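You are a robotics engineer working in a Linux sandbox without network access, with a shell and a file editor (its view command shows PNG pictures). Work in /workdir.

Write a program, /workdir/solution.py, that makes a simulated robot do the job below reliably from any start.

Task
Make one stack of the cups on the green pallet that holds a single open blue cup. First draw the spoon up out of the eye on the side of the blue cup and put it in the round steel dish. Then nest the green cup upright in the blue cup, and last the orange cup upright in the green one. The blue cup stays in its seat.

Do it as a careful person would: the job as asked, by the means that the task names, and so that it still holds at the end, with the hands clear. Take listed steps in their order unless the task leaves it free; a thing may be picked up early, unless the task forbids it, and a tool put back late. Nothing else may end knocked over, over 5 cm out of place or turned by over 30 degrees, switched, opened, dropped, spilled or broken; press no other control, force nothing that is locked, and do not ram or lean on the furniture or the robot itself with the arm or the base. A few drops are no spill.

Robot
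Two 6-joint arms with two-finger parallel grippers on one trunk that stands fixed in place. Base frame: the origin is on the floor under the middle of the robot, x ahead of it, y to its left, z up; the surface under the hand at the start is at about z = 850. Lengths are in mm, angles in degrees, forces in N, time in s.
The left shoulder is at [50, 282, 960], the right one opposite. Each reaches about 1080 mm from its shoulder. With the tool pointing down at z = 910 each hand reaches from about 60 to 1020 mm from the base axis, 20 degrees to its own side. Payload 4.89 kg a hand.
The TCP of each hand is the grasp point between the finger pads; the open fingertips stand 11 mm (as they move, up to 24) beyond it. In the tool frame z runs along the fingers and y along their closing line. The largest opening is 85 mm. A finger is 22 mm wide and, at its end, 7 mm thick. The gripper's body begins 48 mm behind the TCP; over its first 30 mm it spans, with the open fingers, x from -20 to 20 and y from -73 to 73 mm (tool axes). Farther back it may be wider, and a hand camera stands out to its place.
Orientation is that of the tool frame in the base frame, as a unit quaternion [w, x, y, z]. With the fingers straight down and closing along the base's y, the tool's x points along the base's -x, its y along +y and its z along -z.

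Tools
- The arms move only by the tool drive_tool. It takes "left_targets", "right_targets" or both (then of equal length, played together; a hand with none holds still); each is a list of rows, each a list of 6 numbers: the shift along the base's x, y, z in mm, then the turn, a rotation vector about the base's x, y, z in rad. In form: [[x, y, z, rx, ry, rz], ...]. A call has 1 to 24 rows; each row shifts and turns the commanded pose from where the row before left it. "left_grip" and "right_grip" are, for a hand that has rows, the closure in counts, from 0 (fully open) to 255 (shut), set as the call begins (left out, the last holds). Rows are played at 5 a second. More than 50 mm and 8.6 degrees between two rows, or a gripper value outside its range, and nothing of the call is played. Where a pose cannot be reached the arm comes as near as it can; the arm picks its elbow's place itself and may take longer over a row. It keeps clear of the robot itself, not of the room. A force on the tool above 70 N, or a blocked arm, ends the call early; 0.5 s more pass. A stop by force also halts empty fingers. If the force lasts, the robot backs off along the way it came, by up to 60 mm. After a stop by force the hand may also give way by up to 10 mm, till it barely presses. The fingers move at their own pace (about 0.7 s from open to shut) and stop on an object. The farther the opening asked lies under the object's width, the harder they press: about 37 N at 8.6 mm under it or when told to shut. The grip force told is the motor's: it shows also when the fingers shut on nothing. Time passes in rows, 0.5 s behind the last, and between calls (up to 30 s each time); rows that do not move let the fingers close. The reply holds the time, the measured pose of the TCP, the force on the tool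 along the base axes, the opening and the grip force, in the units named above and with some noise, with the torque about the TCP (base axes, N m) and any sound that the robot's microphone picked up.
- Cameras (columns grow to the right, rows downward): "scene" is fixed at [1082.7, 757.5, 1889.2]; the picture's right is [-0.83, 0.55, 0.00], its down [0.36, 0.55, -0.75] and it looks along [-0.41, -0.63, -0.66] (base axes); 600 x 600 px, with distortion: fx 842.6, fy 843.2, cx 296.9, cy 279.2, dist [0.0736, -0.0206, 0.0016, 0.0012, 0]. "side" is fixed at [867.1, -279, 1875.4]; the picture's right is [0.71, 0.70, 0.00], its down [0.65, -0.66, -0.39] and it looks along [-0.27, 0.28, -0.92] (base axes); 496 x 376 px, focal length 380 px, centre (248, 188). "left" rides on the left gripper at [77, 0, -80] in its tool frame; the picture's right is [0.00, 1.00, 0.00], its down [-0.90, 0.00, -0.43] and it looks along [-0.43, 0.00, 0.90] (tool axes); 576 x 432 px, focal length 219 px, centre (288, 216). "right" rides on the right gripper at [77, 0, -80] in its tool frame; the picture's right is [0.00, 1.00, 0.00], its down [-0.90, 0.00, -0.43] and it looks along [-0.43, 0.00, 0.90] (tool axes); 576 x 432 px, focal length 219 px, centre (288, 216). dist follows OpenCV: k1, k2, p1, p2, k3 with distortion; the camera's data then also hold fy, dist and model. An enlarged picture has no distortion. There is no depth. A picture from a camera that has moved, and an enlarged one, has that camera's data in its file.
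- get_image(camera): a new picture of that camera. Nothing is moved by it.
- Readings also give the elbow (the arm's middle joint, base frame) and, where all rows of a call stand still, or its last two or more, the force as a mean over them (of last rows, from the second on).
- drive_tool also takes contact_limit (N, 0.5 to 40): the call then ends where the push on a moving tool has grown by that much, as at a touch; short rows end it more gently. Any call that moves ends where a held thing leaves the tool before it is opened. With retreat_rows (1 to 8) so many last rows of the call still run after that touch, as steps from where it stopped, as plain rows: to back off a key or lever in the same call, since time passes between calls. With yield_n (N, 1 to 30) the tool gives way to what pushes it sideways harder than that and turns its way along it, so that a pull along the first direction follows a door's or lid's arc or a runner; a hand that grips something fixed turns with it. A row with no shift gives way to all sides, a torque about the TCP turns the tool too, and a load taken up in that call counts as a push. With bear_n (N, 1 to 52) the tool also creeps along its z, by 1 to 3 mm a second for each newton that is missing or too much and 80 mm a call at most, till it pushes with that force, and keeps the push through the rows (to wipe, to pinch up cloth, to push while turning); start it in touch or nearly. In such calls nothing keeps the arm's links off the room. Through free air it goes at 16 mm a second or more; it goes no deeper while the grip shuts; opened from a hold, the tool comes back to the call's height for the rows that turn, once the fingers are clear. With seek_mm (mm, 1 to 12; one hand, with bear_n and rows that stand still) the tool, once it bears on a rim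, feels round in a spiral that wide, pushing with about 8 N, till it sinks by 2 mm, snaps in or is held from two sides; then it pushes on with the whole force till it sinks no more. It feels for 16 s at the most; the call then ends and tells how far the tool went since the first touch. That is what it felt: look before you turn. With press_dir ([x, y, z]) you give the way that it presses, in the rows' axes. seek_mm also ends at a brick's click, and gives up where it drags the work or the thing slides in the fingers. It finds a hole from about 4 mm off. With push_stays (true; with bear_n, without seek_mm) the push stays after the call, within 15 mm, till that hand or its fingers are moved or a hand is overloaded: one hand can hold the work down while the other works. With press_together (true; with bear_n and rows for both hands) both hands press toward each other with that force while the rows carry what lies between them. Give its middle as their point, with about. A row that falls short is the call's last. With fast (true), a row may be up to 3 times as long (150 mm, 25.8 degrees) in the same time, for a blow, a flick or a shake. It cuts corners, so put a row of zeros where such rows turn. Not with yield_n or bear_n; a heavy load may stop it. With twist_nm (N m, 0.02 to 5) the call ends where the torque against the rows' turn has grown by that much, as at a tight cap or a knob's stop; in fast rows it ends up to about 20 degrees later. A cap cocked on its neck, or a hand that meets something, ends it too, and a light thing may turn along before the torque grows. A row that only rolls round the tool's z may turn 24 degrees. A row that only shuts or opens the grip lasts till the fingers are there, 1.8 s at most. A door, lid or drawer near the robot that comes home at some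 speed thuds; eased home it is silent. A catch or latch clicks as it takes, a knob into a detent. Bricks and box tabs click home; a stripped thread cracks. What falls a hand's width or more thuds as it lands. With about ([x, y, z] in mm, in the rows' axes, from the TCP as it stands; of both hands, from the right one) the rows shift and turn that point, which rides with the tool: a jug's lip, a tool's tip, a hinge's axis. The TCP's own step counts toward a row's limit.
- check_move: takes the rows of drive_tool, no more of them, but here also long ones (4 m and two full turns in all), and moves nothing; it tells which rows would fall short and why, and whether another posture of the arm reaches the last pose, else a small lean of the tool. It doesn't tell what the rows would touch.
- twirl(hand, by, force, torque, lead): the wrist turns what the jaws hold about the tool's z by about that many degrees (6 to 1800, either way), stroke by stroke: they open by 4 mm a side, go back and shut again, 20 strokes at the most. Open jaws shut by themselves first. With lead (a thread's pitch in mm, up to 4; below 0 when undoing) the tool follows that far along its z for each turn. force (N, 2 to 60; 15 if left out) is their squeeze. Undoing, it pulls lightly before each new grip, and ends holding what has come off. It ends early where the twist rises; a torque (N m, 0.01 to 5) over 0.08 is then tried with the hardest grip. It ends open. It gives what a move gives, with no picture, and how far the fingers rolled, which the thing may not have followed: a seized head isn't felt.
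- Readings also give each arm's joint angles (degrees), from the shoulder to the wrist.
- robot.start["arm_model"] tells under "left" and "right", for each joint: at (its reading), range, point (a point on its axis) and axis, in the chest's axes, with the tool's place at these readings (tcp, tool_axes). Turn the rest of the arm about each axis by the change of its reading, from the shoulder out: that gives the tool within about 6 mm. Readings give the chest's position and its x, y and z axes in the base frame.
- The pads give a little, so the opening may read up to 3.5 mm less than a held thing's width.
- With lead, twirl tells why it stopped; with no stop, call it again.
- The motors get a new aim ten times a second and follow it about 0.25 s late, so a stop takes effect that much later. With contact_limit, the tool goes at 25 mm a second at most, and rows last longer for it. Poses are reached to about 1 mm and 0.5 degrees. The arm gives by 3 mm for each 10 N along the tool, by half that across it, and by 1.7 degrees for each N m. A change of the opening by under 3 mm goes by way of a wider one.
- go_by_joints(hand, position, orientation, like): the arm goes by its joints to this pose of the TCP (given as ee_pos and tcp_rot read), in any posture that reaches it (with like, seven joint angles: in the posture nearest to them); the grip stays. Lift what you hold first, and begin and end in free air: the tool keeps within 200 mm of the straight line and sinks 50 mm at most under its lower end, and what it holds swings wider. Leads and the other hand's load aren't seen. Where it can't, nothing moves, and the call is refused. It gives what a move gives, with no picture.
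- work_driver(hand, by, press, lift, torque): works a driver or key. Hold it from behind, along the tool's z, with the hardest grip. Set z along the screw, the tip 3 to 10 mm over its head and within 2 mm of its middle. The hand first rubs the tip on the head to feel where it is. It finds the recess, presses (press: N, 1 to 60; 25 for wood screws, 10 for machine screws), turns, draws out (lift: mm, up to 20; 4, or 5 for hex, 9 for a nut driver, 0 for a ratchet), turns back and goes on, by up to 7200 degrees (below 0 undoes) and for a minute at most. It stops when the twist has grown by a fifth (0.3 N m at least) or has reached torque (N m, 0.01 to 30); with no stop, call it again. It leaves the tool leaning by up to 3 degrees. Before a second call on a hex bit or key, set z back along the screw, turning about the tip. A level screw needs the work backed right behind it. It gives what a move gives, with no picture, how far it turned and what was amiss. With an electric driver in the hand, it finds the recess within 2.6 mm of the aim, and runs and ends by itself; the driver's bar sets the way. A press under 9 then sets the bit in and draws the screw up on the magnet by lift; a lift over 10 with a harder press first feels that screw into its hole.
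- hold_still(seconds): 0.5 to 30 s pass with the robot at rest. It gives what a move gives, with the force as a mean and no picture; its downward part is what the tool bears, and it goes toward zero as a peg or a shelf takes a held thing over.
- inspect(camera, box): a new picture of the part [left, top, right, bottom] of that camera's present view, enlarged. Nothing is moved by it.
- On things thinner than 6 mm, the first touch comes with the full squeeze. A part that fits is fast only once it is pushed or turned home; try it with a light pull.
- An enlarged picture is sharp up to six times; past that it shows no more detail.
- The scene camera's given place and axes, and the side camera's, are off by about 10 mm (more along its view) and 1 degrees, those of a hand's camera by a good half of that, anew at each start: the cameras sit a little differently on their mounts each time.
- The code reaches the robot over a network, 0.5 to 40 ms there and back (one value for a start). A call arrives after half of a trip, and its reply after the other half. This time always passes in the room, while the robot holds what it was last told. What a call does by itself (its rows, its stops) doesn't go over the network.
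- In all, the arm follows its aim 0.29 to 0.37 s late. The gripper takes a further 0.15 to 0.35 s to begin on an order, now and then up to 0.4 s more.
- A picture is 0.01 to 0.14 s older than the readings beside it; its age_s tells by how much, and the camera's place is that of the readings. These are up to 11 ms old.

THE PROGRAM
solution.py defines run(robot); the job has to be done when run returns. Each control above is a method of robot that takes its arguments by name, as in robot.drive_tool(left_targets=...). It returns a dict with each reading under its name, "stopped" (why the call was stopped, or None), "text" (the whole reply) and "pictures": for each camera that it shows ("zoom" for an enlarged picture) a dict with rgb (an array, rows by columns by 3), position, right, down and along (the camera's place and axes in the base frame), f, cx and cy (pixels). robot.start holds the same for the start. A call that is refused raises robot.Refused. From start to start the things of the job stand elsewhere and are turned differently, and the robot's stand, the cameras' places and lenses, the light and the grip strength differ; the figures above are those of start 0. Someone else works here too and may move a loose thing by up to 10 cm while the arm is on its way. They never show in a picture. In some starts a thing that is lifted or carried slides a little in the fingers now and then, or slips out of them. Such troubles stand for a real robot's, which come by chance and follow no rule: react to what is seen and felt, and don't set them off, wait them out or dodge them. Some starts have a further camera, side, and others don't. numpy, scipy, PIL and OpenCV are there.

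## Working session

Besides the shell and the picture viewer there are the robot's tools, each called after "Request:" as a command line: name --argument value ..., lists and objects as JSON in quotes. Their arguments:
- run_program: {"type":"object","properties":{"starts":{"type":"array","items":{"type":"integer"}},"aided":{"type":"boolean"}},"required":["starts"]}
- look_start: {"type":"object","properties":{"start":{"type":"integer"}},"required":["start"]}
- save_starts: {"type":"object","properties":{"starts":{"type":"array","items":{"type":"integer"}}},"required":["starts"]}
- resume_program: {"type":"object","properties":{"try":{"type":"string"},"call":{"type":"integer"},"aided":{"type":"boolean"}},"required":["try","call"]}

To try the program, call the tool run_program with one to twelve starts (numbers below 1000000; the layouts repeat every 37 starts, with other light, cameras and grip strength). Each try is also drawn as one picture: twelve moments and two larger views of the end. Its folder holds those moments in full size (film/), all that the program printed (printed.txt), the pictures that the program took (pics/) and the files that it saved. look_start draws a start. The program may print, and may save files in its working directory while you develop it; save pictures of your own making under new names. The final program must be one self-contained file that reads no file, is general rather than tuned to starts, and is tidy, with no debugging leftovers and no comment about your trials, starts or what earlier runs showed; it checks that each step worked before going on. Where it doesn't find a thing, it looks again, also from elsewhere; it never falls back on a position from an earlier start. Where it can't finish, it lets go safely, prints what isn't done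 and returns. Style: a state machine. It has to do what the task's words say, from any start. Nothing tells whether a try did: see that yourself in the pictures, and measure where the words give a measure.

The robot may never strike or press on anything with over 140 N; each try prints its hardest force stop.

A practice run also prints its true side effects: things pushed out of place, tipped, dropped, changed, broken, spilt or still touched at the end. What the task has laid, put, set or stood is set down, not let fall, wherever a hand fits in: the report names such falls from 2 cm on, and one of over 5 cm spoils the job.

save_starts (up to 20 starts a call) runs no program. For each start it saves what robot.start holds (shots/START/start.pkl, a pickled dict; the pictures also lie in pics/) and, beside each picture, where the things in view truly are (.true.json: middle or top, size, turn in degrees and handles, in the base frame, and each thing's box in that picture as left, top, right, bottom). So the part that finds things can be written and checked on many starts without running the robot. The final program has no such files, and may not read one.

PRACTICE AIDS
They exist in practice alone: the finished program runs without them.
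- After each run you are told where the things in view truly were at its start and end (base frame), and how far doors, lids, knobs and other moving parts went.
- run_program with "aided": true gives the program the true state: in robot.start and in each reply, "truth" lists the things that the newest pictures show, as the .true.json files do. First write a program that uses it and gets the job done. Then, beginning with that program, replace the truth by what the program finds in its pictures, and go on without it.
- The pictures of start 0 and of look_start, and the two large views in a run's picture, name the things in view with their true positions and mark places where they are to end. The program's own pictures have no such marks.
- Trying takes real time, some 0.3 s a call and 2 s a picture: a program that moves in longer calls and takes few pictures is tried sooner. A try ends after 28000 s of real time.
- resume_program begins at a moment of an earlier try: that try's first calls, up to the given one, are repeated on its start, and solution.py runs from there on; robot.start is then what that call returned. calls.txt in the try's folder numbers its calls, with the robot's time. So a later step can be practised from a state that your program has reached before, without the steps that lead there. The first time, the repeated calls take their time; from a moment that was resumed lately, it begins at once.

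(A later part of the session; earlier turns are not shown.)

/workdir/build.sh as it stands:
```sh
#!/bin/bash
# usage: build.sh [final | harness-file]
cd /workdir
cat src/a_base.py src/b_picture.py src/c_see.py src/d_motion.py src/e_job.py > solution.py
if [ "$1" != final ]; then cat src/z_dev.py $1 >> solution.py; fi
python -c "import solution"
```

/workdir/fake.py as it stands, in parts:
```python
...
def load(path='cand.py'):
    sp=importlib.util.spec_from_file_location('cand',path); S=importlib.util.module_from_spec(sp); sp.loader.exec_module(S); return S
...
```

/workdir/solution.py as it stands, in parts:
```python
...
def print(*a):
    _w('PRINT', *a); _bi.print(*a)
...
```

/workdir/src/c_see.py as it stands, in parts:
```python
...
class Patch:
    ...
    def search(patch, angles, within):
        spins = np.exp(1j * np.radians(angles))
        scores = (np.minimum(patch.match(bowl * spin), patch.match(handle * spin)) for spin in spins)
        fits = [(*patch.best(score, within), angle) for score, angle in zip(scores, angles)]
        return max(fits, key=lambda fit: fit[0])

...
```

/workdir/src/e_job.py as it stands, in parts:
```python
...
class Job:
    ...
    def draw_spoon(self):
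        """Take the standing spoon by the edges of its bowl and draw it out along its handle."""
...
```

```bash
cd /workdir && cat src/z_dev.py lg.py show.py; cat h_spoon.py; python lg.py 045_start36 0 400 'STATE|truth|go|plan|PRINT|handle_swing|find_mouth|spoon' | cut -c1-220 | tail -60
```

```text
# ======== development logging (not part of the final program)
import pickle as _pk, builtins as _bi, traceback as _tb, time as _tm, copy as _cp
_D = dict(log=[], f=None, t=0, robot=None, n=0)
def _w(*a):
    _D['f'].write(f"[{_D['t']:.1f}] " + ' '.join(str(x) for x in a) + '\n'); _D['f'].flush()
def print(*a):
    _w('PRINT', *a); _bi.print(*a)
def _fmt(x):
    if isinstance(x, Picture): return f'pic{getattr(x, "idx", "?")}'
    if isinstance(x, np.ndarray): return str(np.round(x, 2 if np.abs(x).max(initial=0) < 30 else 1).tolist()) if x.size < 8 else f'arr{x.shape}max{x.max():.2f}'
    if isinstance(x, (list, tuple)): return '(' + ','.join(_fmt(y) for y in x[:8]) + ')'
    if isinstance(x, (float, np.floating)): return f'{x:.2f}'
    return str(x)[:40]
def _trace(owner, name, skip=0):
    f = owner[name] if isinstance(owner, dict) else getattr(owner, name)
    def g(*a, **k):
        r = f(*a, **k); _w('  ', name, _fmt(a[skip:skip + 2]), '->', _fmt(r)); return r
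    if isinstance(owner, dict): owner[name] = g
    else: setattr(owner, name, g)
for _n in 'handle_swing find_pinched_cup find_mouth fit_mount fit_cup cup_pose find_dish find_lying_spoon bowl_fit eye_fit cup_spots ring_spots'.split(): _trace(globals(), _n)
for _n in 'measure_hold note'.split(): _trace(Job, _n, 1)
_ov = Silhouette.overlap
def _overlap(s, *a):
    r = _ov(s, *a)
    if _D.get('state') == 'raise_cup': _w('   overlap', round(r, 2))
    return r
Silhouette.overlap = _overlap
_pi = Picture.__init__
def _pinit(s, data, *a):
    _pi(s, data, *a); s.idx = data.get('idx')
    if s.idx is not None: _D['log'][s.idx]['mount'] = a[0] if a else np.zeros(6)
Picture.__init__ = _pinit
_fo = Arm.follow
_re = Arm.reaches
def _reaches(s, poses):
    r = _re(s, poses)
    if not r: _w('    REJECT', s.name, np.round(poses[-1][0]).tolist(), _D['text'][:200])
    return r
Arm.reaches = _reaches
def _follow(s, poses, *a, **k):
    r = _fo(s, poses, *a, **k); y = s.reply; P = [p[0] for p in poses]
    _w('    go', s.name, np.round(P[-1]).tolist(), 'n', len(P), 'err', np.round(s.pose[0] - P[-1], 1).tolist(), 'post', np.round(s.posture(*s.pose)[1:4]).tolist(), 'w', s.opening, y[s.name + '_grasp_force'], (y['stopped'] or '')[:90], 'THUD' * ('thud' in y['text']))
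    return r
Arm.follow = _follow
def _state(name):
    f = getattr(Job, name)
    def g(s):
        _w('STATE', name); _D['state'] = name
        _D['snaps'].append(_cp.deepcopy(dict(t=_D['t'], state=name, things=s.room.things, table=s.room.table, arm=s.arm and s.arm.name, held=s.held and (type(s.held).__name__, s.held.__dict__),
            arms=[dict(mount=a.mount, calibrated=a.calibrated, reply={k: v for k, v in a.reply.items() if k.startswith(a.name)}) for a in s.arms],
            job={k: v for k, v in s.__dict__.items() if k not in ('robot', 'arms', 'arm', 'held', 'room')})))
        return f(s)
    g.__name__ = name; setattr(Job, name, g)
for _s in list(State)[:-1]: _state(_s.name.lower())
_be = Job.begin
def _begin(s, plans, *a):
    p = _be(s, plans, *a); _w('    plan', round(float(p.cost)), 'of', sum(np.isfinite(q.cost) for q in plans), 'open', p.opening, _fmt(p.choice) if not isinstance(p.choice, tuple) or np.ndim(p.choice[0]) == 0 else ''); return p
Job.begin = _begin
class _Proxy:
    def __init__(s, r): s._r = r; s.start = r.start; s.Refused = r.Refused
    def __getattr__(s, n):
        f = getattr(s._r, n)
        def g(**k):
            y = f(**k); _D['n'] += 1; _D['text'] = y['text']
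            if 'time' in y: _D['t'] = y['time']
            for c, p in y.get('pictures', {}).items():
                d = dict(p); d['png'] = cv2.imencode('.png', d.pop('rgb'))[1]; p['idx'] = len(_D['log'])
                _D['log'].append(dict(pic=d, tag=f"{_D.get('state')} {_D['t']:.0f}", arm=k.get('camera'), truth=y.get('truth'), call=_D['n']))
                if y.get('truth') and c == 'zoom':
                    _w('      truth', p['idx'], [(t['name'][:3], t['centre'], t['yaw'], t['tilt']) for t in y['truth'] if t['name'] in ('cup', 'coffee spoon', 'steel parts dish')])
            return y
        return g
def _harness(job): job.run()
def run(robot):
    _D.update(log=[], snaps=[], f=open('dbg.txt', 'w'), t=0, n=0)
    try: _harness(Job(_Proxy(robot)))
    except Exception: _w(_tb.format_exc()); raise
    finally: _pk.dump(dict(log=_D['log'], snaps=_D['snaps'], start={k: v for k, v in robot.start.items() if k != 'pictures'}), open('log.pkl', 'wb')); _D['f'].close()
import sys,re
# usage: lg.py run t0 t1 [keep-regex]
run,t0,t1=sys.argv[1],float(sys.argv[2]),float(sys.argv[3])
last={}
for l in open(f'runs/{run}/dbg.txt'):
    m=re.match(r'\[([\d.]+)\]',l)
    if m and not t0<=float(m[1])<=t1: continue
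    if len(sys.argv)>4 and not re.search(sys.argv[4],l): continue
    if len(sys.argv)<=4 and re.search(r'ring_spots|note \(',l): continue
    if 'truth' in l:
        items=re.findall(r"\('\w+', [^)]*\)",l); new=[i for i in items if i not in last]; last=set(items)|set(last)
        if not new: continue
        l=l[:l.index('[(')]+' '.join(new)
    l=re.sub(r',arr\(\d+, 2\)max[\d.]+','',l); l=re.sub(r'\.0(?=[],)])','',l); l=re.sub(r' +',' ',l).replace(', ',',')
    l=re.sub(r'stopped in row (\d+) \(\w+ hand\): ',r'STOP\1 ',l).replace('the force on the tool changed by as much as was asked; the','touch')
    print(l.rstrip()[:190])
from sh2 import *
L=load(sys.argv[1])['log']; idx=[int(x) for x in sys.argv[2:]]
n=len(idx); big=n<=6
sheet([L[i]['pic']['rgb'] for i in idx],[f"{i} {L[i]['tag']} {L[i]['arm']}" for i in idx],cols=min(n,3 if big else 4),w=576 if big else 432,h=432 if big else 324)

def check_stack(s): return State.DONE
Job.check_stack = check_stack
Job.rest0 = Job.rest
Job.rest = lambda s, a: None if s.spoon_laid else s.rest0(a)
[0] STATE survey
[3.5] go right [340,-560,1240] n 14 err [-0.2,0.8,-2.5] post [551,0,-52] w 85.3 0.2
[5.7] go left [437,235,1248] n 8 err [-0.3,-0.5,-1.5] post [530,20,-33] w 85.2 0.1
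[9.4] go left [462,368,1273] n 15 err [-0.1,-0.8,2.8] post [573,-10,106] w 85.2 0.2
[13.3] go left [340,560,1240] n 16 err [-0.4,1.8,-1.8] post [553,-0,52] w 85.2 0.1
[16.2] go right [437,-235,1248] n 11 err [2.3,1.4,3.3] post [536,20,33] w 85.3 0.0
[19.9] go right [462,-368,1273] n 15 err [-1.5,-1.7,-1] post [570,-10,-107] w 85.3 0.2
[19.9] STATE find_spoon
[25.2] go right [879,34,1156] n 17 err [-2.7,2.1,3.5] post [781,34,-2] w 85.3 0.2
[25.2] truth 6 ('cof',[937,43,942],-24,90) ('ste',[521,-189,871],-152,0) ('cup',[687,38,898],88,0) ('cup',[945,82,925],-100,0) ('cup',[699,221,898],-93,0)
[25.2] find_mouth (pic6,[959.7,87.8,972.7]) -> (1.00,[951.6,91,976.6],[-0,0,1])
[30.4] go right [919,91,1083] n 21 err [1.8,-3.6,-3.1] post [763,50,-96] w 85.3 0.2
[30.4] find_mouth (pic7,[951.6,91,976.6]) -> (0.92,[942.4,95.4,974.5],[0,-0.01,1])
[35.6] go right [892,65,1084] n 21 err [1.2,-0.3,-0.2] post [736,48,-5] w 85.3 0.1
[35.6] find_mouth (pic8,[942.4,95.4,974.5]) -> (1.00,[949.7,91.7,977.6],[-0,-0,1])
[40.6] go right [940,65,1085] n 20 err [-1.2,0.6,0.7] post [796,48,91] w 85.3 0.0
[40.6] find_mouth (pic9,[949.7,91.7,977.6]) -> (1.00,[946,86.1,974.6],[0.01,-0.01,1])
[44.6] go right [891,11,1057] n 14 err [-0.3,-0.5,-0.6] post [751,31,120] w 85.3 0.1
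[44.6] find_mouth (pic10,[946,86.1,974.6]) -> (1.00,[945.1,85.6,970.8],[0.01,-0,1])
[46.4] go right [891,16,1055] n 3 err [0.9,-0.1,-0.4] post [756,31,121] w 85.3 0.0
[46.4] find_mouth (pic11,[946.6,90.9,972.8]) -> (1.00,[946.9,90.9,972.6],[0,0,1])
[55.2] go right [939,11,1083] n 36 err [-0.1,-0.8,-1.3] post [740,52,-63] w 85.3 0.1
[55.2] STATE draw_spoon
[58.8] go right [525,-129,1080] n 13 err [-0.7,2.2,-0.7] post [584,-4,-68] w 85.3 0.0
[62.1] go right [912,11,1014] n 13 err [-1.8,-1.2,-1.7] post [726,39,-67] w 44.3 0.0
[62.1] plan 101 of 6 open 44 28
[64.9] go right [934,33,982] n 11 err [2.3,-1.1,2] post [753,39,-66] w 44.3 0.1
[66] go right [934,33,982] n 2 err [1,0.1,-0] post [753,39,-67] w 44.3 0.0
[67.8] go right [935,34,982] n 1 err [-0.2,-0.3,0.1] post [752,39,-67] w 29.9 16.6
[67.8] truth 14 ('cof',[948,40,943],156,94) ('cup',[952,80,925],-103,6)
[67.8] handle_swing (pic14,[938.2,40.7,976.6]) -> (0.64,16.50)
[71.3] go right [906,22,1067] n 14 err [-1.3,0.9,-0.7] post [741,39,-66] w 29.9 17.0
[71.3] truth 15 ('cof',[918,29,1027],157,93) ('cup',[954,74,924],-112,9)
[71.3] find_mouth (pic15,[946.9,90.9,972.8]) -> (0.92,[962.5,76.5,971.3],[0.11,-0.11,0.99])
[71.3] STATE lay_spoon
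[77] go right [520,-153,982] n 20 err [-0.1,-0.7,-2.1] post [524,-8,-72] w 28.9 13.8
[77] plan 21 of 23 open 45 90
[77] truth 16 ('cof',[519,-185,953],89,155)
[81.7] go right [520,-153,889] n 20 err [0.7,-0.8,2.5] post [491,-8,-72] w 28.9 14.8
[82.7] go right [520,-153,889] n 2 err [0.5,-0.9,1.2] post [489,-8,-72] w 28.9 14.8 STOP2 touch
[84.5] go right [520,-154,890] n 1 err [0,0,0] post [489,-8,-72] w 42.1 0.0
[86.5] go right [515,-126,943] n 7 err [0.1,-0.9,-0.5] post [523,-10,-69] w 42.1 0.0
[88.5] go right [520,-127,1080] n 6 err [-0.3,0.6,4.1] post [586,-4,-67] w 85.2 0.1
[88.5] truth 17 ('cof',[521,-189,867],95,174)
[88.5] find_lying_spoon (pic18,[520.1,-189.1,868]) -> (0.89,[520.9,-188.3,868],95)
[88.5] PRINT Not done: the green cup is not nested; the orange cup is not nested.
```

```bash
cd /workdir && for s in 282 288 36 32 23 29 270 262; do echo "== $s"; python lg.py 045_start$s 0 400 'plan|handle_swing|PRINT|truth' | cut -c1-170; done; cat src/a_base.py
```

```text
== 282
[30.5] truth 6 ('cof',[894,119,942],-24,90) ('ste',[600,-125,871],142,0) ('cup',[465,46,898],-90,0) ('cup',[902,158,925],-100,0) ('cup',[542,423,898],-3,0)
[65.9] plan 154 of 10 open 44 28
[71.5] truth 14 ('cof',[898,118,942],156,91) ('cup',[903,160,926],-95,2)
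[71.5] handle_swing (pic14,[894.4,116.5,976.3]) -> (0.69,6.00)
[75.1] truth 15 ('cof',[886,104,1027],157,91) ('cup',[905,158,925],-105,0)
[80] plan 18 of 16 open 45 60
[80] truth 16 ('cof',[601,-117,949],53,143)
[90.8] truth 17 ('cof',[603,-125,867],61,174)
[90.8] PRINT Not done: the green cup is not nested; the orange cup is not nested.
== 288
[25.7] truth 6 ('cof',[894,123,942],-24,90) ('ste',[706,-199,871],-179,0) ('cup',[452,19,898],-6,0) ('cup',[902,162,925],-100,0) ('cup',[720,216,898],-127,0)
[117.3] PRINT find_spoon: the spoon is not seen
[160.3] plan 104 of 10 open 44 28
[166.2] truth 33 ('cof',[902,120,944],141,95) ('cup',[903,163,925],-93,0)
[166.2] handle_swing (pic33,[894.7,119.6,976]) -> (0.72,12.50)
[169.7] truth 34 ('cof',[880,108,1027],142,95) ('cup',[903,161,925],-96,0)
[175.1] plan 21 of 22 open 45 75
[175.1] truth 35 ('cof',[707,-196,956],76,158)
[187.2] truth 36 ('cof',[705,-196,867],75,174)
[187.2] PRINT Not done: the green cup is not nested; the orange cup is not nested.
== 36
[25.2] truth 6 ('cof',[937,43,942],-24,90) ('ste',[521,-189,871],-152,0) ('cup',[687,38,898],88,0) ('cup',[945,82,925],-100,0) ('cup',[699,221,898],-93,0)
[62.1] plan 101 of 6 open 44 28
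[67.8] truth 14 ('cof',[948,40,943],156,94) ('cup',[952,80,925],-103,6)
[67.8] handle_swing (pic14,[938.2,40.7,976.6]) -> (0.64,16.50)
[71.3] truth 15 ('cof',[918,29,1027],157,93) ('cup',[954,74,924],-112,9)
[77] plan 21 of 23 open 45 90
[77] truth 16 ('cof',[519,-185,953],89,155)
[88.5] truth 17 ('cof',[521,-189,867],95,174)
[88.5] PRINT Not done: the green cup is not nested; the orange cup is not nested.
== 32
[26.4] truth 6 ('cof',[879,43,942],-24,90) ('ste',[802,-112,871],-160,0) ('cup',[660,62,898],-174,0) ('cup',[887,82,925],-100,0) ('cup',[533,243,898],129,0)
[65] plan 59 of 15 open 44 20
[70.3] truth 14 ('cof',[880,43,942],160,90) ('cup',[886,84,925],-97,1)
[70.3] handle_swing (pic14,[879.2,39.7,977.8]) -> (0.76,1.00)
[73.9] truth 15 ('cof',[877,28,1030],160,90) ('cup',[886,83,925],-97,0)
[78.8] plan 25 of 13 open 45 105
[78.8] truth 16 ('cof',[799,-111,954],102,154)
[89.9] truth 17 ('cof',[804,-114,867],106,174)
[89.9] PRINT Not done: the green cup is not nested; the orange cup is not nested.
== 23
[29.3] truth 6 ('cof',[894,119,942],-24,90) ('ste',[600,-125,871],142,0) ('cup',[465,46,898],-90,0) ('cup',[902,158,925],-100,0) ('cup',[542,423,898],-3,0)
[64.5] plan 153 of 11 open 44 28
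[70.4] truth 14 ('cof',[900,116,944],152,95) ('cup',[902,160,925],-95,0)
[70.4] handle_swing (pic14,[894,116.3,976.2]) -> (0.63,13.00)
[73.9] truth 15 ('cof',[878,103,1031],152,95) ('cup',[901,157,925],-97,0)
[78.5] PRINT lay_spoon: the load has slipped out of the fingers
[110.5] truth 22 ('cof',[616,-123,867],98,13)
[110.5] PRINT Not done: the green cup is not nested; the orange cup is not nested.
== 29
[25.3] truth 6 ('cof',[894,123,942],-24,90) ('ste',[706,-199,871],-179,0) ('cup',[452,19,898],-6,0) ('cup',[902,162,925],-100,0) ('cup',[720,216,898],-127,0)
[63.2] plan 108 of 10 open 44 28
[69] truth 14 ('cof',[902,122,943],162,92) ('cup',[904,164,926],-94,2)
[69] handle_swing (pic14,[894.6,120.5,976.8]) -> (0.71,12.50)
[72.5] truth 15 ('cof',[881,107,1028],162,92) ('cup',[904,161,925],-98,0)
[77.8] plan 20 of 22 open 45 75
[77.8] truth 16 ('cof',[706,-193,955],71,155)
[89.9] truth 17 ('cof',[709,-200,867],73,174)
[89.9] PRINT Not done: the green cup is not nested; the orange cup is not nested.
== 270
[24.6] truth 6 ('cof',[842,-94,943],-38,89) ('ste',[626,-303,871],-160,0) ('cup',[701,-67,898],93,0) ('cup',[849,-55,926],-100,0) ('cup',[638,166,898],165,0)
[56.8] plan 17 of 22 open 44 0
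[61.8] truth 14 ('cof',[842,-94,943],-49,89) ('cup',[850,-54,926],-102,0)
[61.8] handle_swing (pic14,[842.4,-97.2,978.6]) -> (0.82,-1.50)
[65.4] truth 15 ('cof',[841,-109,1033],-58,89)
[70.2] plan 19 of 23 open 45 90
[70.2] truth 16 ('cof',[629,-295,957],90,152)
[81] truth 17 ('cof',[618,-305,867],92,174) ('ste',[626,-303,871],-159,0)
[81] PRINT Not done: the green cup is not nested; the orange cup is not nested.
== 262
[23.8] truth 6 ('cof',[679,-7,942],-24,90) ('ste',[446,-271,871],-67,0) ('cup',[362,17,898],-21,0) ('cup',[687,32,925],-100,0) ('cup',[412,367,898],112,0)
[52.7] plan 9 of 42 open 44 0
[57.8] truth 14 ('cof',[680,-6,942],-41,89) ('cup',[687,34,925],-101,0)
[57.8] handle_swing (pic14,[678.9,-9.9,976.2]) -> (0.84,-0.50)
[61.3] truth 15 ('cof',[676,-21,1030],-69,89)
[65.9] plan 19 of 20 open 45 90
[65.9] truth 16 ('cof',[443,-266,955],90,152)
[76.7] truth 17 ('cof',[441,-273,867],92,174)
[76.7] PRINT Not done: the green cup is not nested; the orange cup is not nested.
"""Put the spoon of the blue cup in the steel dish, then nest the green and the orange cup in the blue one.

Lengths are in mm and angles in degrees, in the base frame unless a name says otherwise.
A pose is a pair (position, rotation matrix). A cup is given by the middle of its rim and by its
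axis, which points from the bottom to the mouth.
"""
from collections import Counter, namedtuple
from enum import Enum
from itertools import islice, product

import cv2
import numpy as np
from scipy.ndimage import gaussian_filter, gaussian_filter1d
from scipy.optimize import least_squares, minimize
from scipy.spatial.transform import Rotation

UP = np.array([0.0, 0.0, 1.0])
LEVEL_AXES = np.eye(3)[:2]
TOOL_DOWN = np.diag([-1.0, 1.0, -1.0])
TABLE_ABOUT = 850.0
FAR = 1e4

# The hand and the arm.
CAMERA_PLACE = np.array([77.0, 0.0, -80.0])
CAMERA_AXES = np.array([[0.0, -0.9015, -0.4328], [1.0, 0.0, 0.0], [0.0, -0.4328, 0.9015]])
FINGERTIP = 23.5
FINGER_WIDTH = 22.0
WRIST_BEHIND_TCP = 242.0
WRIST_LINK = 100.0
SHOULDER_OFFSET = 134.0
WIDE_OPEN = 85.0
MOST_ROWS = 24
SMALLEST_BOX = (100, 80)

# For each measure of an arm's posture: its limits, the easy range between them, and the strain per unit outside it.
ARM_RANGES = {
    "stretch": (200, 310, 740, 808, 1),
    "pitch": (-50, -15, 60, 75, 2),
    "roll": (-168, -120, 120, 168, 1),
    "twist": (-52, -32, 32, 52, 5),
    "crossing": (-120, -90, 45, 63, 6),
    "wrist ahead": (200, 240, FAR, FAR, 1),
}

# For the left arm, and mirrored for the right: where it rests, and the places from which and at which it surveys.
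REST_PLACE = (340.0, 560.0, 1240.0)
SWEEPS = ((((340, 200, 1290), (620, 300, 850)), ((420, 470, 1290), (600, 30, 850))),
          (((640, 230, 1290), (800, 0, 850)), ((680, 360, 1290), (400, 50, 850))),
          (((330, 120, 1290), (450, -120, 850)), ((560, 200, 1290), (560, 480, 850))))
WORK_MIDDLE = np.array([630.0, 0.0, 0.0])

# Views of the stack that tell the mount of a hand's camera: azimuth from the arm's side, elevation, distance, roll.
CALIBRATION_VIEWS = ((0, 45, 290, 0), (60, 55, 170, -90), (0, 32, 200, 0), (-60, 55, 170, 90), (0, 90, 200, None))

# The cups.
CUP_HEIGHT = 95.0
RIM_RADIUS = 41.3
MOUTH_RADIUS = 39.4
BOTTOM_RADIUS = 27.4
FLOOR_RADIUS = 25.5
FLOOR_DEPTH = 91.0
BAND_DEPTH = 24.0
BAND_MIDDLE = 58.0
BAND_RADIUS = 37.6
EYE_DEPTH = 14.0
EYE_REACH = 58.0
WALL_TAPER = 8.3
NEST_PITCH = 24.5
SEAT_HEIGHT = 27.7
PALLET_HEIGHT = 51.0
PINCH_DEPTH = 28.0
PINCH_SLANTS = (0.0, 30.0)
EYE_OUTLINE = (43 + 10.5j, 55 + 10.5j, 57.2 + 9.6j, 58 + 7.5j)
SLOT_OUTLINE = (48, 48 + 6j, 54.5 + 6j)

# The spoon. Its outlines are halves, from the widest part of its bowl, with the real axis toward the bowl's tip.
BOWL_WIDTH = 29.4
BOWL_OUTLINE = (-12.5 + 11.4j, -7 + 13.8j, -1 + 14.7j, 4 + 14.2j, 11 + 12.3j, 17.5 + 8.8j, 21.8 + 4.8j, 23.3 + 1.2j)
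NECK_AND_HANDLE = (-12.5 + 11.4j, -17 + 6j, -21 + 2.8j, -30 + 2.2j, -50 + 3j, -72 + 4.5j, -83 + 3.8j, -89 + 1j)
SPOON_MIDDLE = -33.0
HANDLE_SLOPE = 10.7
BOWL_FROM_AXIS = 51.0
BOWL_ABOVE_RIM = 3.0

# The dish.
DISH_RADIUS = 74.5
DISH_HEIGHT = 42.0
DISH_FLOOR = 14.0

STACK_ORDER = ("green", "orange")
MOST_STEPS = 120
MOST_REPEATS = 6

# Lowest hue, highest hue and least saturation; lime is the colour of the pallets.
COLOURS = {"blue": (185, 212, 0.6), "green": (112, 150, 0.3), "orange": (15, 40, 0.42), "lime": (80, 111, 0.6)}

State = Enum("State", "SURVEY FIND_SPOON DRAW_SPOON FETCH_SPOON DRAG_SPOON LAY_SPOON CHECK_STACK FIND_CUP "
                      "RAISE_CUP PINCH_CUP NEST_CUP SET_DOWN RECOVER DONE")


class Trouble(Exception):
    """A step did not work, and the job has to go on in another state."""

    def __init__(self, complaint, then=State.RECOVER):
        super().__init__(complaint)
        self.then = then


def require(condition, complaint, then=State.RECOVER):
    if not condition:
        raise Trouble(complaint, then)


# ---------------------------------------------------------------- geometry

def length(v):
    return np.linalg.norm(v, axis=-1)


def unit(v):
    return v / np.maximum(length(v), 1e-9)[..., None]


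def dot(a, b):
    return np.sum(a * b, axis=-1)


def flat(v):
    return v * np.array([1.0, 1.0, 0.0])


def sin(angle):
    return np.sin(np.radians(angle))


def cos(angle):
    return np.cos(np.radians(angle))


def heading(angle):
    return np.stack([cos(angle), sin(angle), np.zeros(np.shape(angle))], axis=-1)


def skyward(azimuth, elevation):
    return heading(azimuth) * cos(elevation) + UP * sin(elevation)


def at_height(point, height):
    return flat(point) + height * UP


def bearing(v):
    return np.degrees(np.arctan2(v[..., 1], v[..., 0]))


def angle_between(a, b):
    return np.degrees(np.arccos(np.clip(dot(unit(a), unit(b)), -1.0, 1.0)))


def turn(axis, angle):
    return Rotation.from_rotvec(np.multiply.outer(np.radians(angle), unit(axis))).as_matrix()


def turn_size(a, b):
    return np.degrees(Rotation.from_matrix(a @ np.swapaxes(b, -1, -2)).magnitude())


def frame(z, x):
    """The rotation with this z axis whose x axis lies nearest to x."""
    z = unit(z)
    x = unit(x - z * dot(x, z)[..., None])
    return np.stack([x, np.cross(z, x), np.broadcast_to(z, x.shape)], axis=-1)


def plane_axes(normal):
    return frame(normal, np.eye(3)[np.argmin(np.abs(normal))])


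def stacked(poses):
    return tuple(np.array(part) for part in zip(*poses))


def backed_off(pose, distance):
    return pose[0] - distance * pose[1][:, 2], pose[1]


def raised(pose, height):
    return pose[0] + height * UP, pose[1]


def circle(centre, axis, radius, count=24):
    return centre + radius * heading(np.arange(count) * 360.0 / count) @ plane_axes(axis).T
```

```bash
cd /workdir && cat src/d_motion.py src/b_picture.py
```

```text
# ---------------------------------------------------------------- arms and free space

class Arm:
    """One arm: its readings, its reach, its moves and its camera."""

    def __init__(self, robot, name):
        self.robot, self.name = robot, name
        self.side = 1.0 if name == "left" else -1.0
        self.base = np.add(robot.start["chest position"], robot.start["arm_model"][name]["point"][0])
        self.reply = robot.start
        self.mount = np.zeros(6)
        self.calibrated = False

    @property
    def pose(self):
        w, x, y, z = self.reply[self.name + "_tcp_rot"]
        return np.array(self.reply[self.name + "_ee_pos"], float), Rotation.from_quat([x, y, z, w]).as_matrix()

    @property
    def opening(self):
        return self.reply[self.name + "_gripper_width"]

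    @property
    def gripping(self):
        """Whether the fingers press on something between them."""
        return self.opening > 1.0 and self.reply[self.name + "_grasp_force"] > 2.0

    def distance_to(self, pose):
        return length(pose[0] - self.pose[0])

    def posture(self, position, rotation):
        """Shoulder azimuth, stretch, wrist pitch, wrist roll and the places of the wrist's joints at tool poses."""
        x, z = rotation[..., 0], rotation[..., 2]
        wrist = position - WRIST_BEHIND_TCP * z
        span = wrist - self.base
        offset = np.arcsin(np.minimum(SHOULDER_OFFSET / length(flat(span)), 1.0))
        azimuth = bearing(span) + self.side * np.degrees(offset)
        ahead = heading(azimuth)
        link = unit(np.cross(z, np.cross(UP, ahead)))
        inner = span - WRIST_LINK * link
        stretch = np.hypot(dot(inner, ahead), inner[..., 2])
        pitch = np.degrees(np.arctan2(link[..., 2], dot(link, ahead)))
        roll = np.degrees(np.arctan2(dot(np.cross(x, link), z), -dot(link, x)))
        forearm = inner + self.side * SHOULDER_OFFSET * np.cross(UP, ahead)
        return azimuth, stretch, pitch, roll, self.base + np.stack([span, inner, forearm], axis=-2)

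    def strain(self, position, rotation):
        """Zero for easy poses, growing toward the limits of the arm and infinite beyond them."""
        azimuth, stretch, pitch, roll, joints = self.posture(position, rotation)
        twist = 90 - angle_between(rotation[..., 2], heading(azimuth + 90))
        measures = {"stretch": stretch, "pitch": pitch, "roll": roll, "twist": twist,
                    "crossing": -self.side * azimuth, "wrist ahead": joints[..., 0, 0]}
        strain = 0.0
        for name, value in measures.items():
            lowest, low, high, highest, weight = ARM_RANGES[name]
            beyond = weight * np.abs(value - np.clip(value, low, high))
            strain = strain + np.where((value > lowest) & (value < highest), beyond, np.inf)
        return strain

    def spheres(self, position, rotation, opening, load=()):
        """Spheres (x, y, z, radius) that cover the hand, its load and the wrist at tool poses."""
        half, tip = opening / 2, FINGERTIP - 12.5 * (opening / WIDE_OPEN) ** 2
        finger = [(x, half + 4, tip - back, 6.5) for x in (-5.5, 5.5) for back in (6.5, 18, 30)]
        finger += [(0, half + 15, tip - 54, 18), (0, half / 2 + 30, -62, 21)]
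        body = [(0, 0, -85, 40), (0, 0, -125, 48), (0, 0, -170, 48), (82, 0, -92, 30), (55, 0, -125, 25)]
        parts = np.vstack([finger, np.multiply(finger, (1, -1, 1, 1)), body, *load])
        centres = position[..., None, :] + parts[:, :3] @ np.swapaxes(rotation, -1, -2)
        centres = np.concatenate([centres, self.posture(position, rotation)[4]], axis=-2)
        radii = np.broadcast_to(np.append(parts[:, 3], (65, 65, 60)), centres.shape[:-1])
        return np.concatenate([centres, radii[..., None]], axis=-1)

    def line(self, goal, step):
        """Positions and rotations along a straight line. The tool turns the way round that the wrist allows."""
        position, rotation = self.pose
        begin, end = self.posture(position, rotation), self.posture(*goal)
        yaw = (end[0] - end[3]) - (begin[0] - begin[3])
        rest = Rotation.from_matrix(turn(UP, -yaw) @ goal[1] @ rotation.T).as_rotvec()
        angle = abs(yaw) + np.degrees(length(rest))
        share = np.linspace(0, 1, int(np.ceil(max(self.distance_to(goal) / step, angle / 8, 1))) + 1)
        rotations = turn(UP, yaw * share) @ Rotation.from_rotvec(np.outer(share, rest)).as_matrix() @ rotation
        return position + np.outer(share, goal[0] - position), rotations

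    def steps(self, poses):
        """The shift and the turn from each pose to the next, beginning where the tool is."""
        positions, rotations = stacked([self.pose] + poses)
        turns = Rotation.from_matrix(rotations[1:] @ np.swapaxes(rotations[:-1], 1, 2)).as_rotvec()
        return np.hstack([np.diff(positions, axis=0), turns])

    def reaches(self, poses):
        some = [poses[index] for index in np.unique(np.linspace(0, len(poses) - 1, MOST_ROWS).round().astype(int))]
        return "fall short" not in self.robot.check_move(**{self.name + "_targets": self.steps(some).tolist()})["text"]

    def follow(self, poses, opening=None, rest=1, **options):
        """Drive through these poses, with rows at rest in the end. True if the last pose was reached."""
        rows = []
        for step in self.steps(poses):
            count = int(np.ceil(max(length(step[:3]) / 42, np.degrees(length(step[3:])) / 8.4) - 1e-4))
            rows += [(step / count).tolist() for _ in range(count)]
        rows += [[0.0] * 6] * rest
        if opening is not None:
            options[self.name + "_grip"] = int(np.clip(round(255 - 3 * opening), 0, 255))
        for first in range(0, len(rows), MOST_ROWS):
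            self.reply = self.robot.drive_tool(**{self.name + "_targets": rows[first:first + MOST_ROWS]}, **options)
            if self.reply["stopped"]:
                return False
        return self.distance_to(poses[-1]) < 14 and turn_size(self.pose[1], poses[-1][1]) < 7

    def move(self, goal, step, **options):
        return self.follow(list(zip(*self.line(goal, step))), **options)

    def shift(self, offset, step, **options):
        return self.move((self.pose[0] + offset, self.pose[1]), step, **options)

    def grip(self, opening):
        self.follow([self.pose], opening, rest=4)

    def picture(self):
        return Picture(self.robot.get_image(camera=self.name)["pictures"][self.name], self.mount)

    def close_up(self, centre, radius):
        """An enlarged picture of a ball-shaped region."""
        position, rotation = self.pose
        local = ((centre - position) @ rotation - CAMERA_PLACE) @ CAMERA_AXES
        corners = local + radius * np.vstack([circle(np.zeros(3), unit(local), 1.1), unit(local)])
        view = self.robot.start["pictures"][self.name]
        size = np.array(view["rgb"].shape[1::-1])
        pixels = (view["cx"], view["cy"]) + view["f"] * corners[:, :2] / np.maximum(corners[:, 2:], 10)
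        low = np.clip(pixels.min(axis=0), 0, size - SMALLEST_BOX)
        high = np.clip(pixels.max(axis=0), low + SMALLEST_BOX, size)
        reply = self.robot.inspect(camera=self.name, box=[int(value) for value in (*low, *high)])
        return Picture(reply["pictures"]["zoom"], self.mount)


class Room:
    """The table and the things on it, each as upright cylinders (x, y, radius, top)."""

    def __init__(self):
        self.table = TABLE_ABOUT
        self.things = {}

    def put(self, name, centres, radius, height):
        """Note a thing, with its height above the table."""
        centres = np.reshape(centres, (-1, 3))
        self.things[name] = np.column_stack([centres[:, :2], np.full((len(centres), 2), (radius, self.table + height))])

    def remove(self, name):
        self.things.pop(name, None)

    def gaps(self, spheres, ignore):
        """Sideways and upward distances from the middles of spheres to every cylinder."""
        table = 0, 0, FAR, 0 if "table" in ignore else self.table
        cylinders = np.vstack([table] + [thing for name, thing in self.things.items() if name not in ignore])
        apart = np.hypot(spheres[..., :1] - cylinders[:, 0], spheres[..., 1:2] - cylinders[:, 1])
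        return apart - cylinders[:, 2], spheres[..., 2:3] - cylinders[:, 3]

    def clearance(self, spheres, ignore=()):
        """The least distance of a set of spheres from the things, below zero where they overlap."""
        aside, above = self.gaps(spheres, ignore)
        outside = np.hypot(np.maximum(aside, 0), np.maximum(above, 0))
        return np.min(outside + np.minimum(np.maximum(aside, above), 0) - spheres[..., 3:], axis=(-1, -2))

    def lift_needed(self, spheres, margin):
        aside, above = self.gaps(spheres, ())
        square = (spheres[..., 3:] + margin) ** 2 - np.maximum(aside, 0) ** 2
        lift = np.where(square > 0, np.sqrt(np.abs(square)) - above, 0)
        return np.maximum(lift.max(axis=(-1, -2)), 0)

    def cost(self, arm, poses, opening, ignore=()):
        """How hard it is for the arm to go through these poses: infinite if it cannot."""
        strain = arm.strain(*stacked(poses)).max()
        spheres = arm.spheres(*stacked(poses), opening)
        if not np.isfinite(strain) or np.min(spheres[..., 2] - spheres[..., 3]) < self.table - 5:
            return np.inf
        gap = self.clearance(spheres, ("table", arm.name, *ignore)).min()
        roll = abs(arm.posture(*poses[0])[3] - arm.posture(*arm.pose)[3])
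        return strain + 4 * max(30 - gap, 0) + 20 * max(5 - gap, 0) + 0.1 * roll if gap > -25 else np.inf

    def route(self, arm, goal, opening, load):
        """The cheapest free path to a pose, round things or over them, or None. A load is carried low."""
        step = 25 if load else 40
        straight, rotations = arm.line(goal, step)
        if load:
            straight[1:-1, 2] = straight[:, 2].min()
        index = np.arange(len(straight))
        aside, inward = unit(np.cross(UP, straight[-1] - straight[0])), unit(flat(arm.base - straight.mean(axis=0)))
        swerves = np.vstack([np.outer((0, 50, -50, 100, -100, 150, -150), aside), np.outer((70, 140, 220), inward)])
        slope = np.abs(np.subtract.outer(index, index)) * 1.2 * step
        best, lowest = None, np.inf
        for margin, risk in ((25, 0), (12, 130), (4, 210)):
            for swerve in swerves if risk < lowest else ():
                positions = straight + np.outer(np.sin(np.pi * index / index[-1]), swerve)
                least = positions[:, 2] + self.lift_needed(arm.spheres(positions, rotations, opening, load), margin)
                positions[:, 2] = np.max(least - slope, axis=1)
                lift = positions[:, 2] - straight[:, 2]
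                strain = arm.strain(positions, rotations)[(index > 1) | (lift > 1) | (index == index[-1])].max()
                cost = risk + length(swerve) / 3 + lift.mean() + lift.max() + strain / 2
                if cost < lowest:
                    best, lowest = list(zip(positions, rotations)) + [goal], cost
        return best

    def travel(self, arm, poses, opening=None, load=()):
        """Go through free air to the first pose, provided that the arm could go on to the others. True if it went."""
        path = self.route(arm, poses[0], max(arm.opening, opening or 0), load)
        if path is None or not arm.reaches(path + poses[1:]):
            return False
        arrived = arm.follow(path, opening, rest=2)
        require(not load or arm.gripping, "the load has slipped out of the fingers")
        require(arrived, f"the {arm.name} hand did not get where it was sent")
        return True

    def viewpoints(self, arm, target, toward, distance, roll, within):
        """Free tool poses whose camera sees the target, past the fingers, from about this direction; best first."""
        directions = np.vstack([toward, UP] + [skyward(np.arange(0, 360, 20.0), up) for up in (78, 64, 50, 36)])
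        spins = turn(UP, np.arange(0, 360, 15.0))
        wanted, firmness = (arm.posture(*arm.pose)[3], 0.2) if roll is None else (roll, 1.0)
        options = []
        for direction in directions[angle_between(directions, toward) < within]:
            sight_line = np.array([(*(target + reach * direction), 20) for reach in range(110, distance, 20)])
            bias = 4 * angle_between(direction, toward) + 150 * (self.clearance(sight_line) < 0)
            for across in (0, 24, -24):
                rotations = plane_axes(-direction) @ spins @ plane_axes(line_of_sight(across)).T
                positions = target + distance * direction - rotations @ CAMERA_PLACE
                cost = (bias + arm.strain(positions, rotations) + abs(across) / 2
                        + firmness * np.abs(arm.posture(positions, rotations)[3] - wanted)
                        + np.maximum(angle_between(rotations[..., 2], -UP) - 30, 0))
                options += [(cost[i], positions[i], rotations[i]) for i in np.flatnonzero(np.isfinite(cost))]
        for _, position, rotation in sorted(options, key=lambda option: option[0]):
            spheres = arm.spheres(position, rotation, WIDE_OPEN)
            if self.clearance(spheres) > 25 and np.min(spheres[:, 2] - spheres[:, 3]) > self.table + 105:
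                yield position, rotation

    def face(self, arm, target, toward, distance, roll=None, within=50):
        """Bring the open hand's camera to a viewpoint of the target. True if it got there."""
        poses = islice(self.viewpoints(arm, target, toward, distance, roll, within), 10)
        return any(self.travel(arm, [pose], WIDE_OPEN) for pose in poses)


def line_of_sight(across=0.0):
    """A direction in the tool frame in which the hand's camera sees past the fingers."""
    return CAMERA_AXES @ unit(np.array([np.tan(np.radians(across)), -0.28, 1.0]))


# ---------------------------------------------------------------- pictures

class Picture:
    """A camera picture with its projection. The mount is the camera's offset from its given place."""

    def __init__(self, data, mount=np.zeros(6)):
        self.rgb = np.ascontiguousarray(data["rgb"])
        self.size = np.array(self.rgb.shape[1::-1])
        self.given_position = np.array(data["position"], float)
        self.given_axes = frame(np.array(data["along"], float), np.array(data["right"], float))
        self.focal = np.array([data["f"], data.get("fy", data["f"])], float)
        self.middle = np.array([data["cx"], data["cy"]], float) - 0.5
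        self.radial = np.array(data.get("dist", (0.0, 0.0)), float)[:2]
        self.set_mount(mount)

    def set_mount(self, mount):
        self.position = self.given_position + self.given_axes @ mount[:3]
        self.axes = self.given_axes @ Rotation.from_rotvec(np.radians(mount[3:])).as_matrix()

    def distortion(self, xy):
        square = np.minimum(dot(xy, xy), 1.0)[..., None]
        return 1.0 + self.radial[0] * square + self.radial[1] * square ** 2

    def project(self, points):
        local = (points - self.position) @ self.axes
        xy = local[..., :2] / np.maximum(local[..., 2:], 1.0)
        return self.middle + self.focal * xy * self.distortion(xy)

    def on_plane(self, pixels, point, normal=UP):
        """Where the rays through these pixels meet a plane."""
        xy = seen = (pixels - self.middle) / self.focal
        for _ in range(3):
            xy = seen / self.distortion(xy)
        rays = np.concatenate([xy, np.ones_like(xy[..., :1])], axis=-1) @ self.axes.T
        return self.position + rays * ((point - self.position) @ normal / (rays @ normal))[..., None]

    def shows(self, points):
        pixels = self.project(points)
        return np.all((pixels >= 0) & (pixels <= self.size - 1), axis=-1)

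    def pixels_per_mm(self, point):
        return self.focal[0] / max((point - self.position) @ self.axes[:, 2], 1.0)

    def sample(self, image, grid):
        """The image's values at a two-dimensional array of points in the room."""
        pixels = np.clip(self.project(grid), -9, 9999).astype(np.float32)
        return cv2.remap(image, pixels, None, cv2.INTER_LINEAR, borderMode=cv2.BORDER_REPLICATE)
```

```bash
cd /workdir && ./build.sh final && cp solution.py cand.py && cp final_v2.py solution.py && ls shots | wc -l && cat > t30.py <<'E'
import pickle, numpy as np, json, glob
from cand import *
st=pickle.load(open('shots/0/start.pkl','rb'))
print({k:(v if k!='axis' else None) for k,v in st['arm_model']['left'].items() if k in('range','at')})
rows=[]
for k in range(37):
    try: t=json.load(open(f'shots/{k}/pics/000_scene.true.json'))
    except Exception as e:
        f=glob.glob(f'shots/{k}/**/*scene*.true.json',recursive=True)
        if not f: print(k,'none'); continue
        t=json.load(open(f[0]))
    rows.append((k,t))
print(rows[0][1] if not isinstance(rows[0][1],list) else rows[0][1][:3])
E
python t30.py | cut -c1-1500
```

```text
20
{'at': [4.22, -4.08, 0.0, 80.78, 76.69, 89.99, 4.21], 'range': [[-170.0, 170.0], [-95.0, 112.0], [0.0, 0.0], [2.0, 164.0], [-66.0, 273.0], [-170.0, 170.0], [-175.0, 175.0]]}
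20 none
21 none
22 none
23 none
24 none
25 none
26 none
27 none
28 none
29 none
30 none
31 none
32 none
33 none
34 none
35 none
36 none
{'time_s': 0.0, 'things': [{'name': 'coffee spoon', 'centre': [858.0, 43.0, 942.0], 'size': [113.0, 30.0, 19.0], 'yaw': -24.0, 'tilt': 90, 'foot_top_z': [886.0, 999.0], 'box': [147, 423, 169, 445]}, {'name': 'steel parts dish', 'centre': [657.0, -259.0, 871.0], 'size': [150.0, 146.0, 42.0], 'yaw': 36.0, 'tilt': 0, 'foot_top_z': [850.0, 892.0], 'box': [152, 272, 237, 339]}, {'name': 'cup', 'centre': [764.0, -48.0, 898.0], 'size': [99.0, 82.0, 95.0], 'yaw': -177.0, 'tilt': 0, 'foot_top_z': [850.0, 945.0], 'box': [159, 363, 224, 438]}, {'name': 'cup', 'centre': [866.0, 82.0, 925.0], 'size': [99.0, 82.0, 95.0], 'yaw': -100.0, 'tilt': 0, 'foot_top_z': [877.0, 973.0], 'box': [136, 439, 202, 523]}, {'name': 'cup', 'centre': [502.0, 243.0, 898.0], 'size': [99.0, 82.0, 95.0], 'yaw': -79.0, 'tilt': 0, 'foot_top_z': [850.0, 945.0], 'box': [421, 415, 490, 495]}, {'name': 'puzzle tray', 'centre': [670.0, 420.0, 856.0], 'size': [150.0, 110.0, 12.0], 'yaw': -88.0, 'tilt': 0, 'foot_top_z': [850.0, 862.0], 'box': [375, 565, 464, 603]}]}
```

```bash
cd /workdir && python - <<'E'
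import glob,re
rows={}
for f in sorted(glob.glob('runs/*/dbg.txt')):
    s=int(re.search(r'start(\d+)',f)[1])
    txt=open(f).read()
    m=re.search(r"note \(blue,\[([-\d., ]+)\]\)",txt)
    p=re.search(r"STATE draw_spoon.*?plan (\d+) of (\d+) open 44 (\S*)",txt,re.S)
    g=re.search(r"STATE draw_spoon.*?go (\w+) [^\n]*\n[^\n]*plan",txt,re.S)
    if m: rows.setdefault(s%37,[]).append((s,m[1],p and p.groups(),g and g[1]))
for k in sorted(rows):
    print(k,[(s,[round(float(x)) for x in b.split(',')[:2]],p and p[0],g and g[0]) for s,b,p,g in rows[k][-3:]])
E
```

```text
0 [(111, [857, 85], '40', 'r'), (148, [870, 92], '40', 'r'), (185, [874, 95], '35', 'r')]
1 [(112, [862, -93], '17', 'r'), (149, [852, -87], '17', 'r'), (186, [857, -100], '17', 'r')]
2 [(150, [905, -66], '42', 'r'), (187, [905, -74], '41', 'r'), (76, [895, -69], '35', 'r')]
3 [(114, [695, 40], '9', 'r'), (188, [692, 40], '9', 'r'), (262, [687, 41], '9', 'r')]
4 [(115, [821, 78], '7', 'r'), (152, [795, 76], '7', 'r'), (189, [809, 78], '7', 'r')]
5 [(79, [849, -13], '13', 'r'), (153, [856, -16], '13', 'r'), (190, [855, -12], '11', 'r')]
6 [(154, [762, 100], '7', 'r'), (191, [750, 92], '7', 'r'), (191, [750, 92], '7', 'r')]
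7 [(155, [852, -47], '17', 'r'), (192, [852, -55], '17', 'r'), (81, [857, -50], '17', 'r')]
8 [(82, [675, 37], '10', 'r'), (156, [675, 40], '10', 'r'), (193, [680, 47], '10', 'r')]
9 [(83, [785, 90], '7', 'r'), (157, [767, 82], '7', 'r'), (194, [788, 94], '7', 'r')]
10 [(121, [845, 124], '131', 'r'), (158, [855, 122], '131', 'r'), (195, [845, 130], '131', 'r')]
11 [(159, [857, -57], '16', 'r'), (196, [852, -46], '16', 'r'), (270, [850, -53], '17', 'r')]
12 [(86, [810, -54], '22', 'r'), (160, [810, -51], '22', 'r'), (160, [804, -56], None, None)]
13 [(13, [855, 53], '19', 'r'), (87, [869, 30], '18', 'r'), (161, [865, 45], '19', 'r')]
14 [(125, [797, -33], '17', 'r'), (125, [797, -33], '17', 'r'), (162, [794, -32], '17', 'r')]
15 [(52, [672, 92], '7', 'r'), (89, [667, 94], '7', 'r'), (163, [665, 97], '7', 'r')]
16 [(127, [757, 42], '11', 'r'), (90, [746, 42], '11', 'r'), (164, [764, 20], '11', 'r')]
17 [(54, [781, 140], '5', 'r'), (128, [805, 133], '16', 'r'), (165, [790, 142], '5', 'r')]
18 [(92, [797, -30], '17', 'r'), (166, [809, -38], '17', 'r'), (129, [811, -27], '17', 'r')]
19 [(130, [857, -97], '18', 'r'), (93, [857, -96], '18', 'r'), (167, [860, -104], '18', 'r')]
20 [(242, [798, 87], '7', 'r')]
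21 [(243, [796, 38], '12', 'r')]
22 [(244, [807, 95], '5', 'r')]
23 [(97, [918, 171], '158', 'l'), (23, [883, 170], '153', 'l'), (282, [917, 163], '154', 'l')]
24 [(135, [900, -22], '43', 'r'), (98, [900, -20], '42', 'r'), (98, [900, -23], '40', 'r')]
25 [(62, [902, -14], '43', 'r'), (136, [900, -10], '43', 'r'), (99, [907, -7], '44', 'r')]
26 [(248, [697, 150], '6', 'r')]
27 [(249, [812, 20], '14', 'r')]
28 [(250, [810, -113], '21', 'r'), (250, [810, -113], '21', 'r')]
29 [(103, [897, 170], '97', 'r'), (288, [893, 166], '104', 'r'), (29, [899, 171], '108', 'r')]
32 [(32, [904, 87], '59', 'r')]
36 [(36, [960, 88], '101', 'r')]
```

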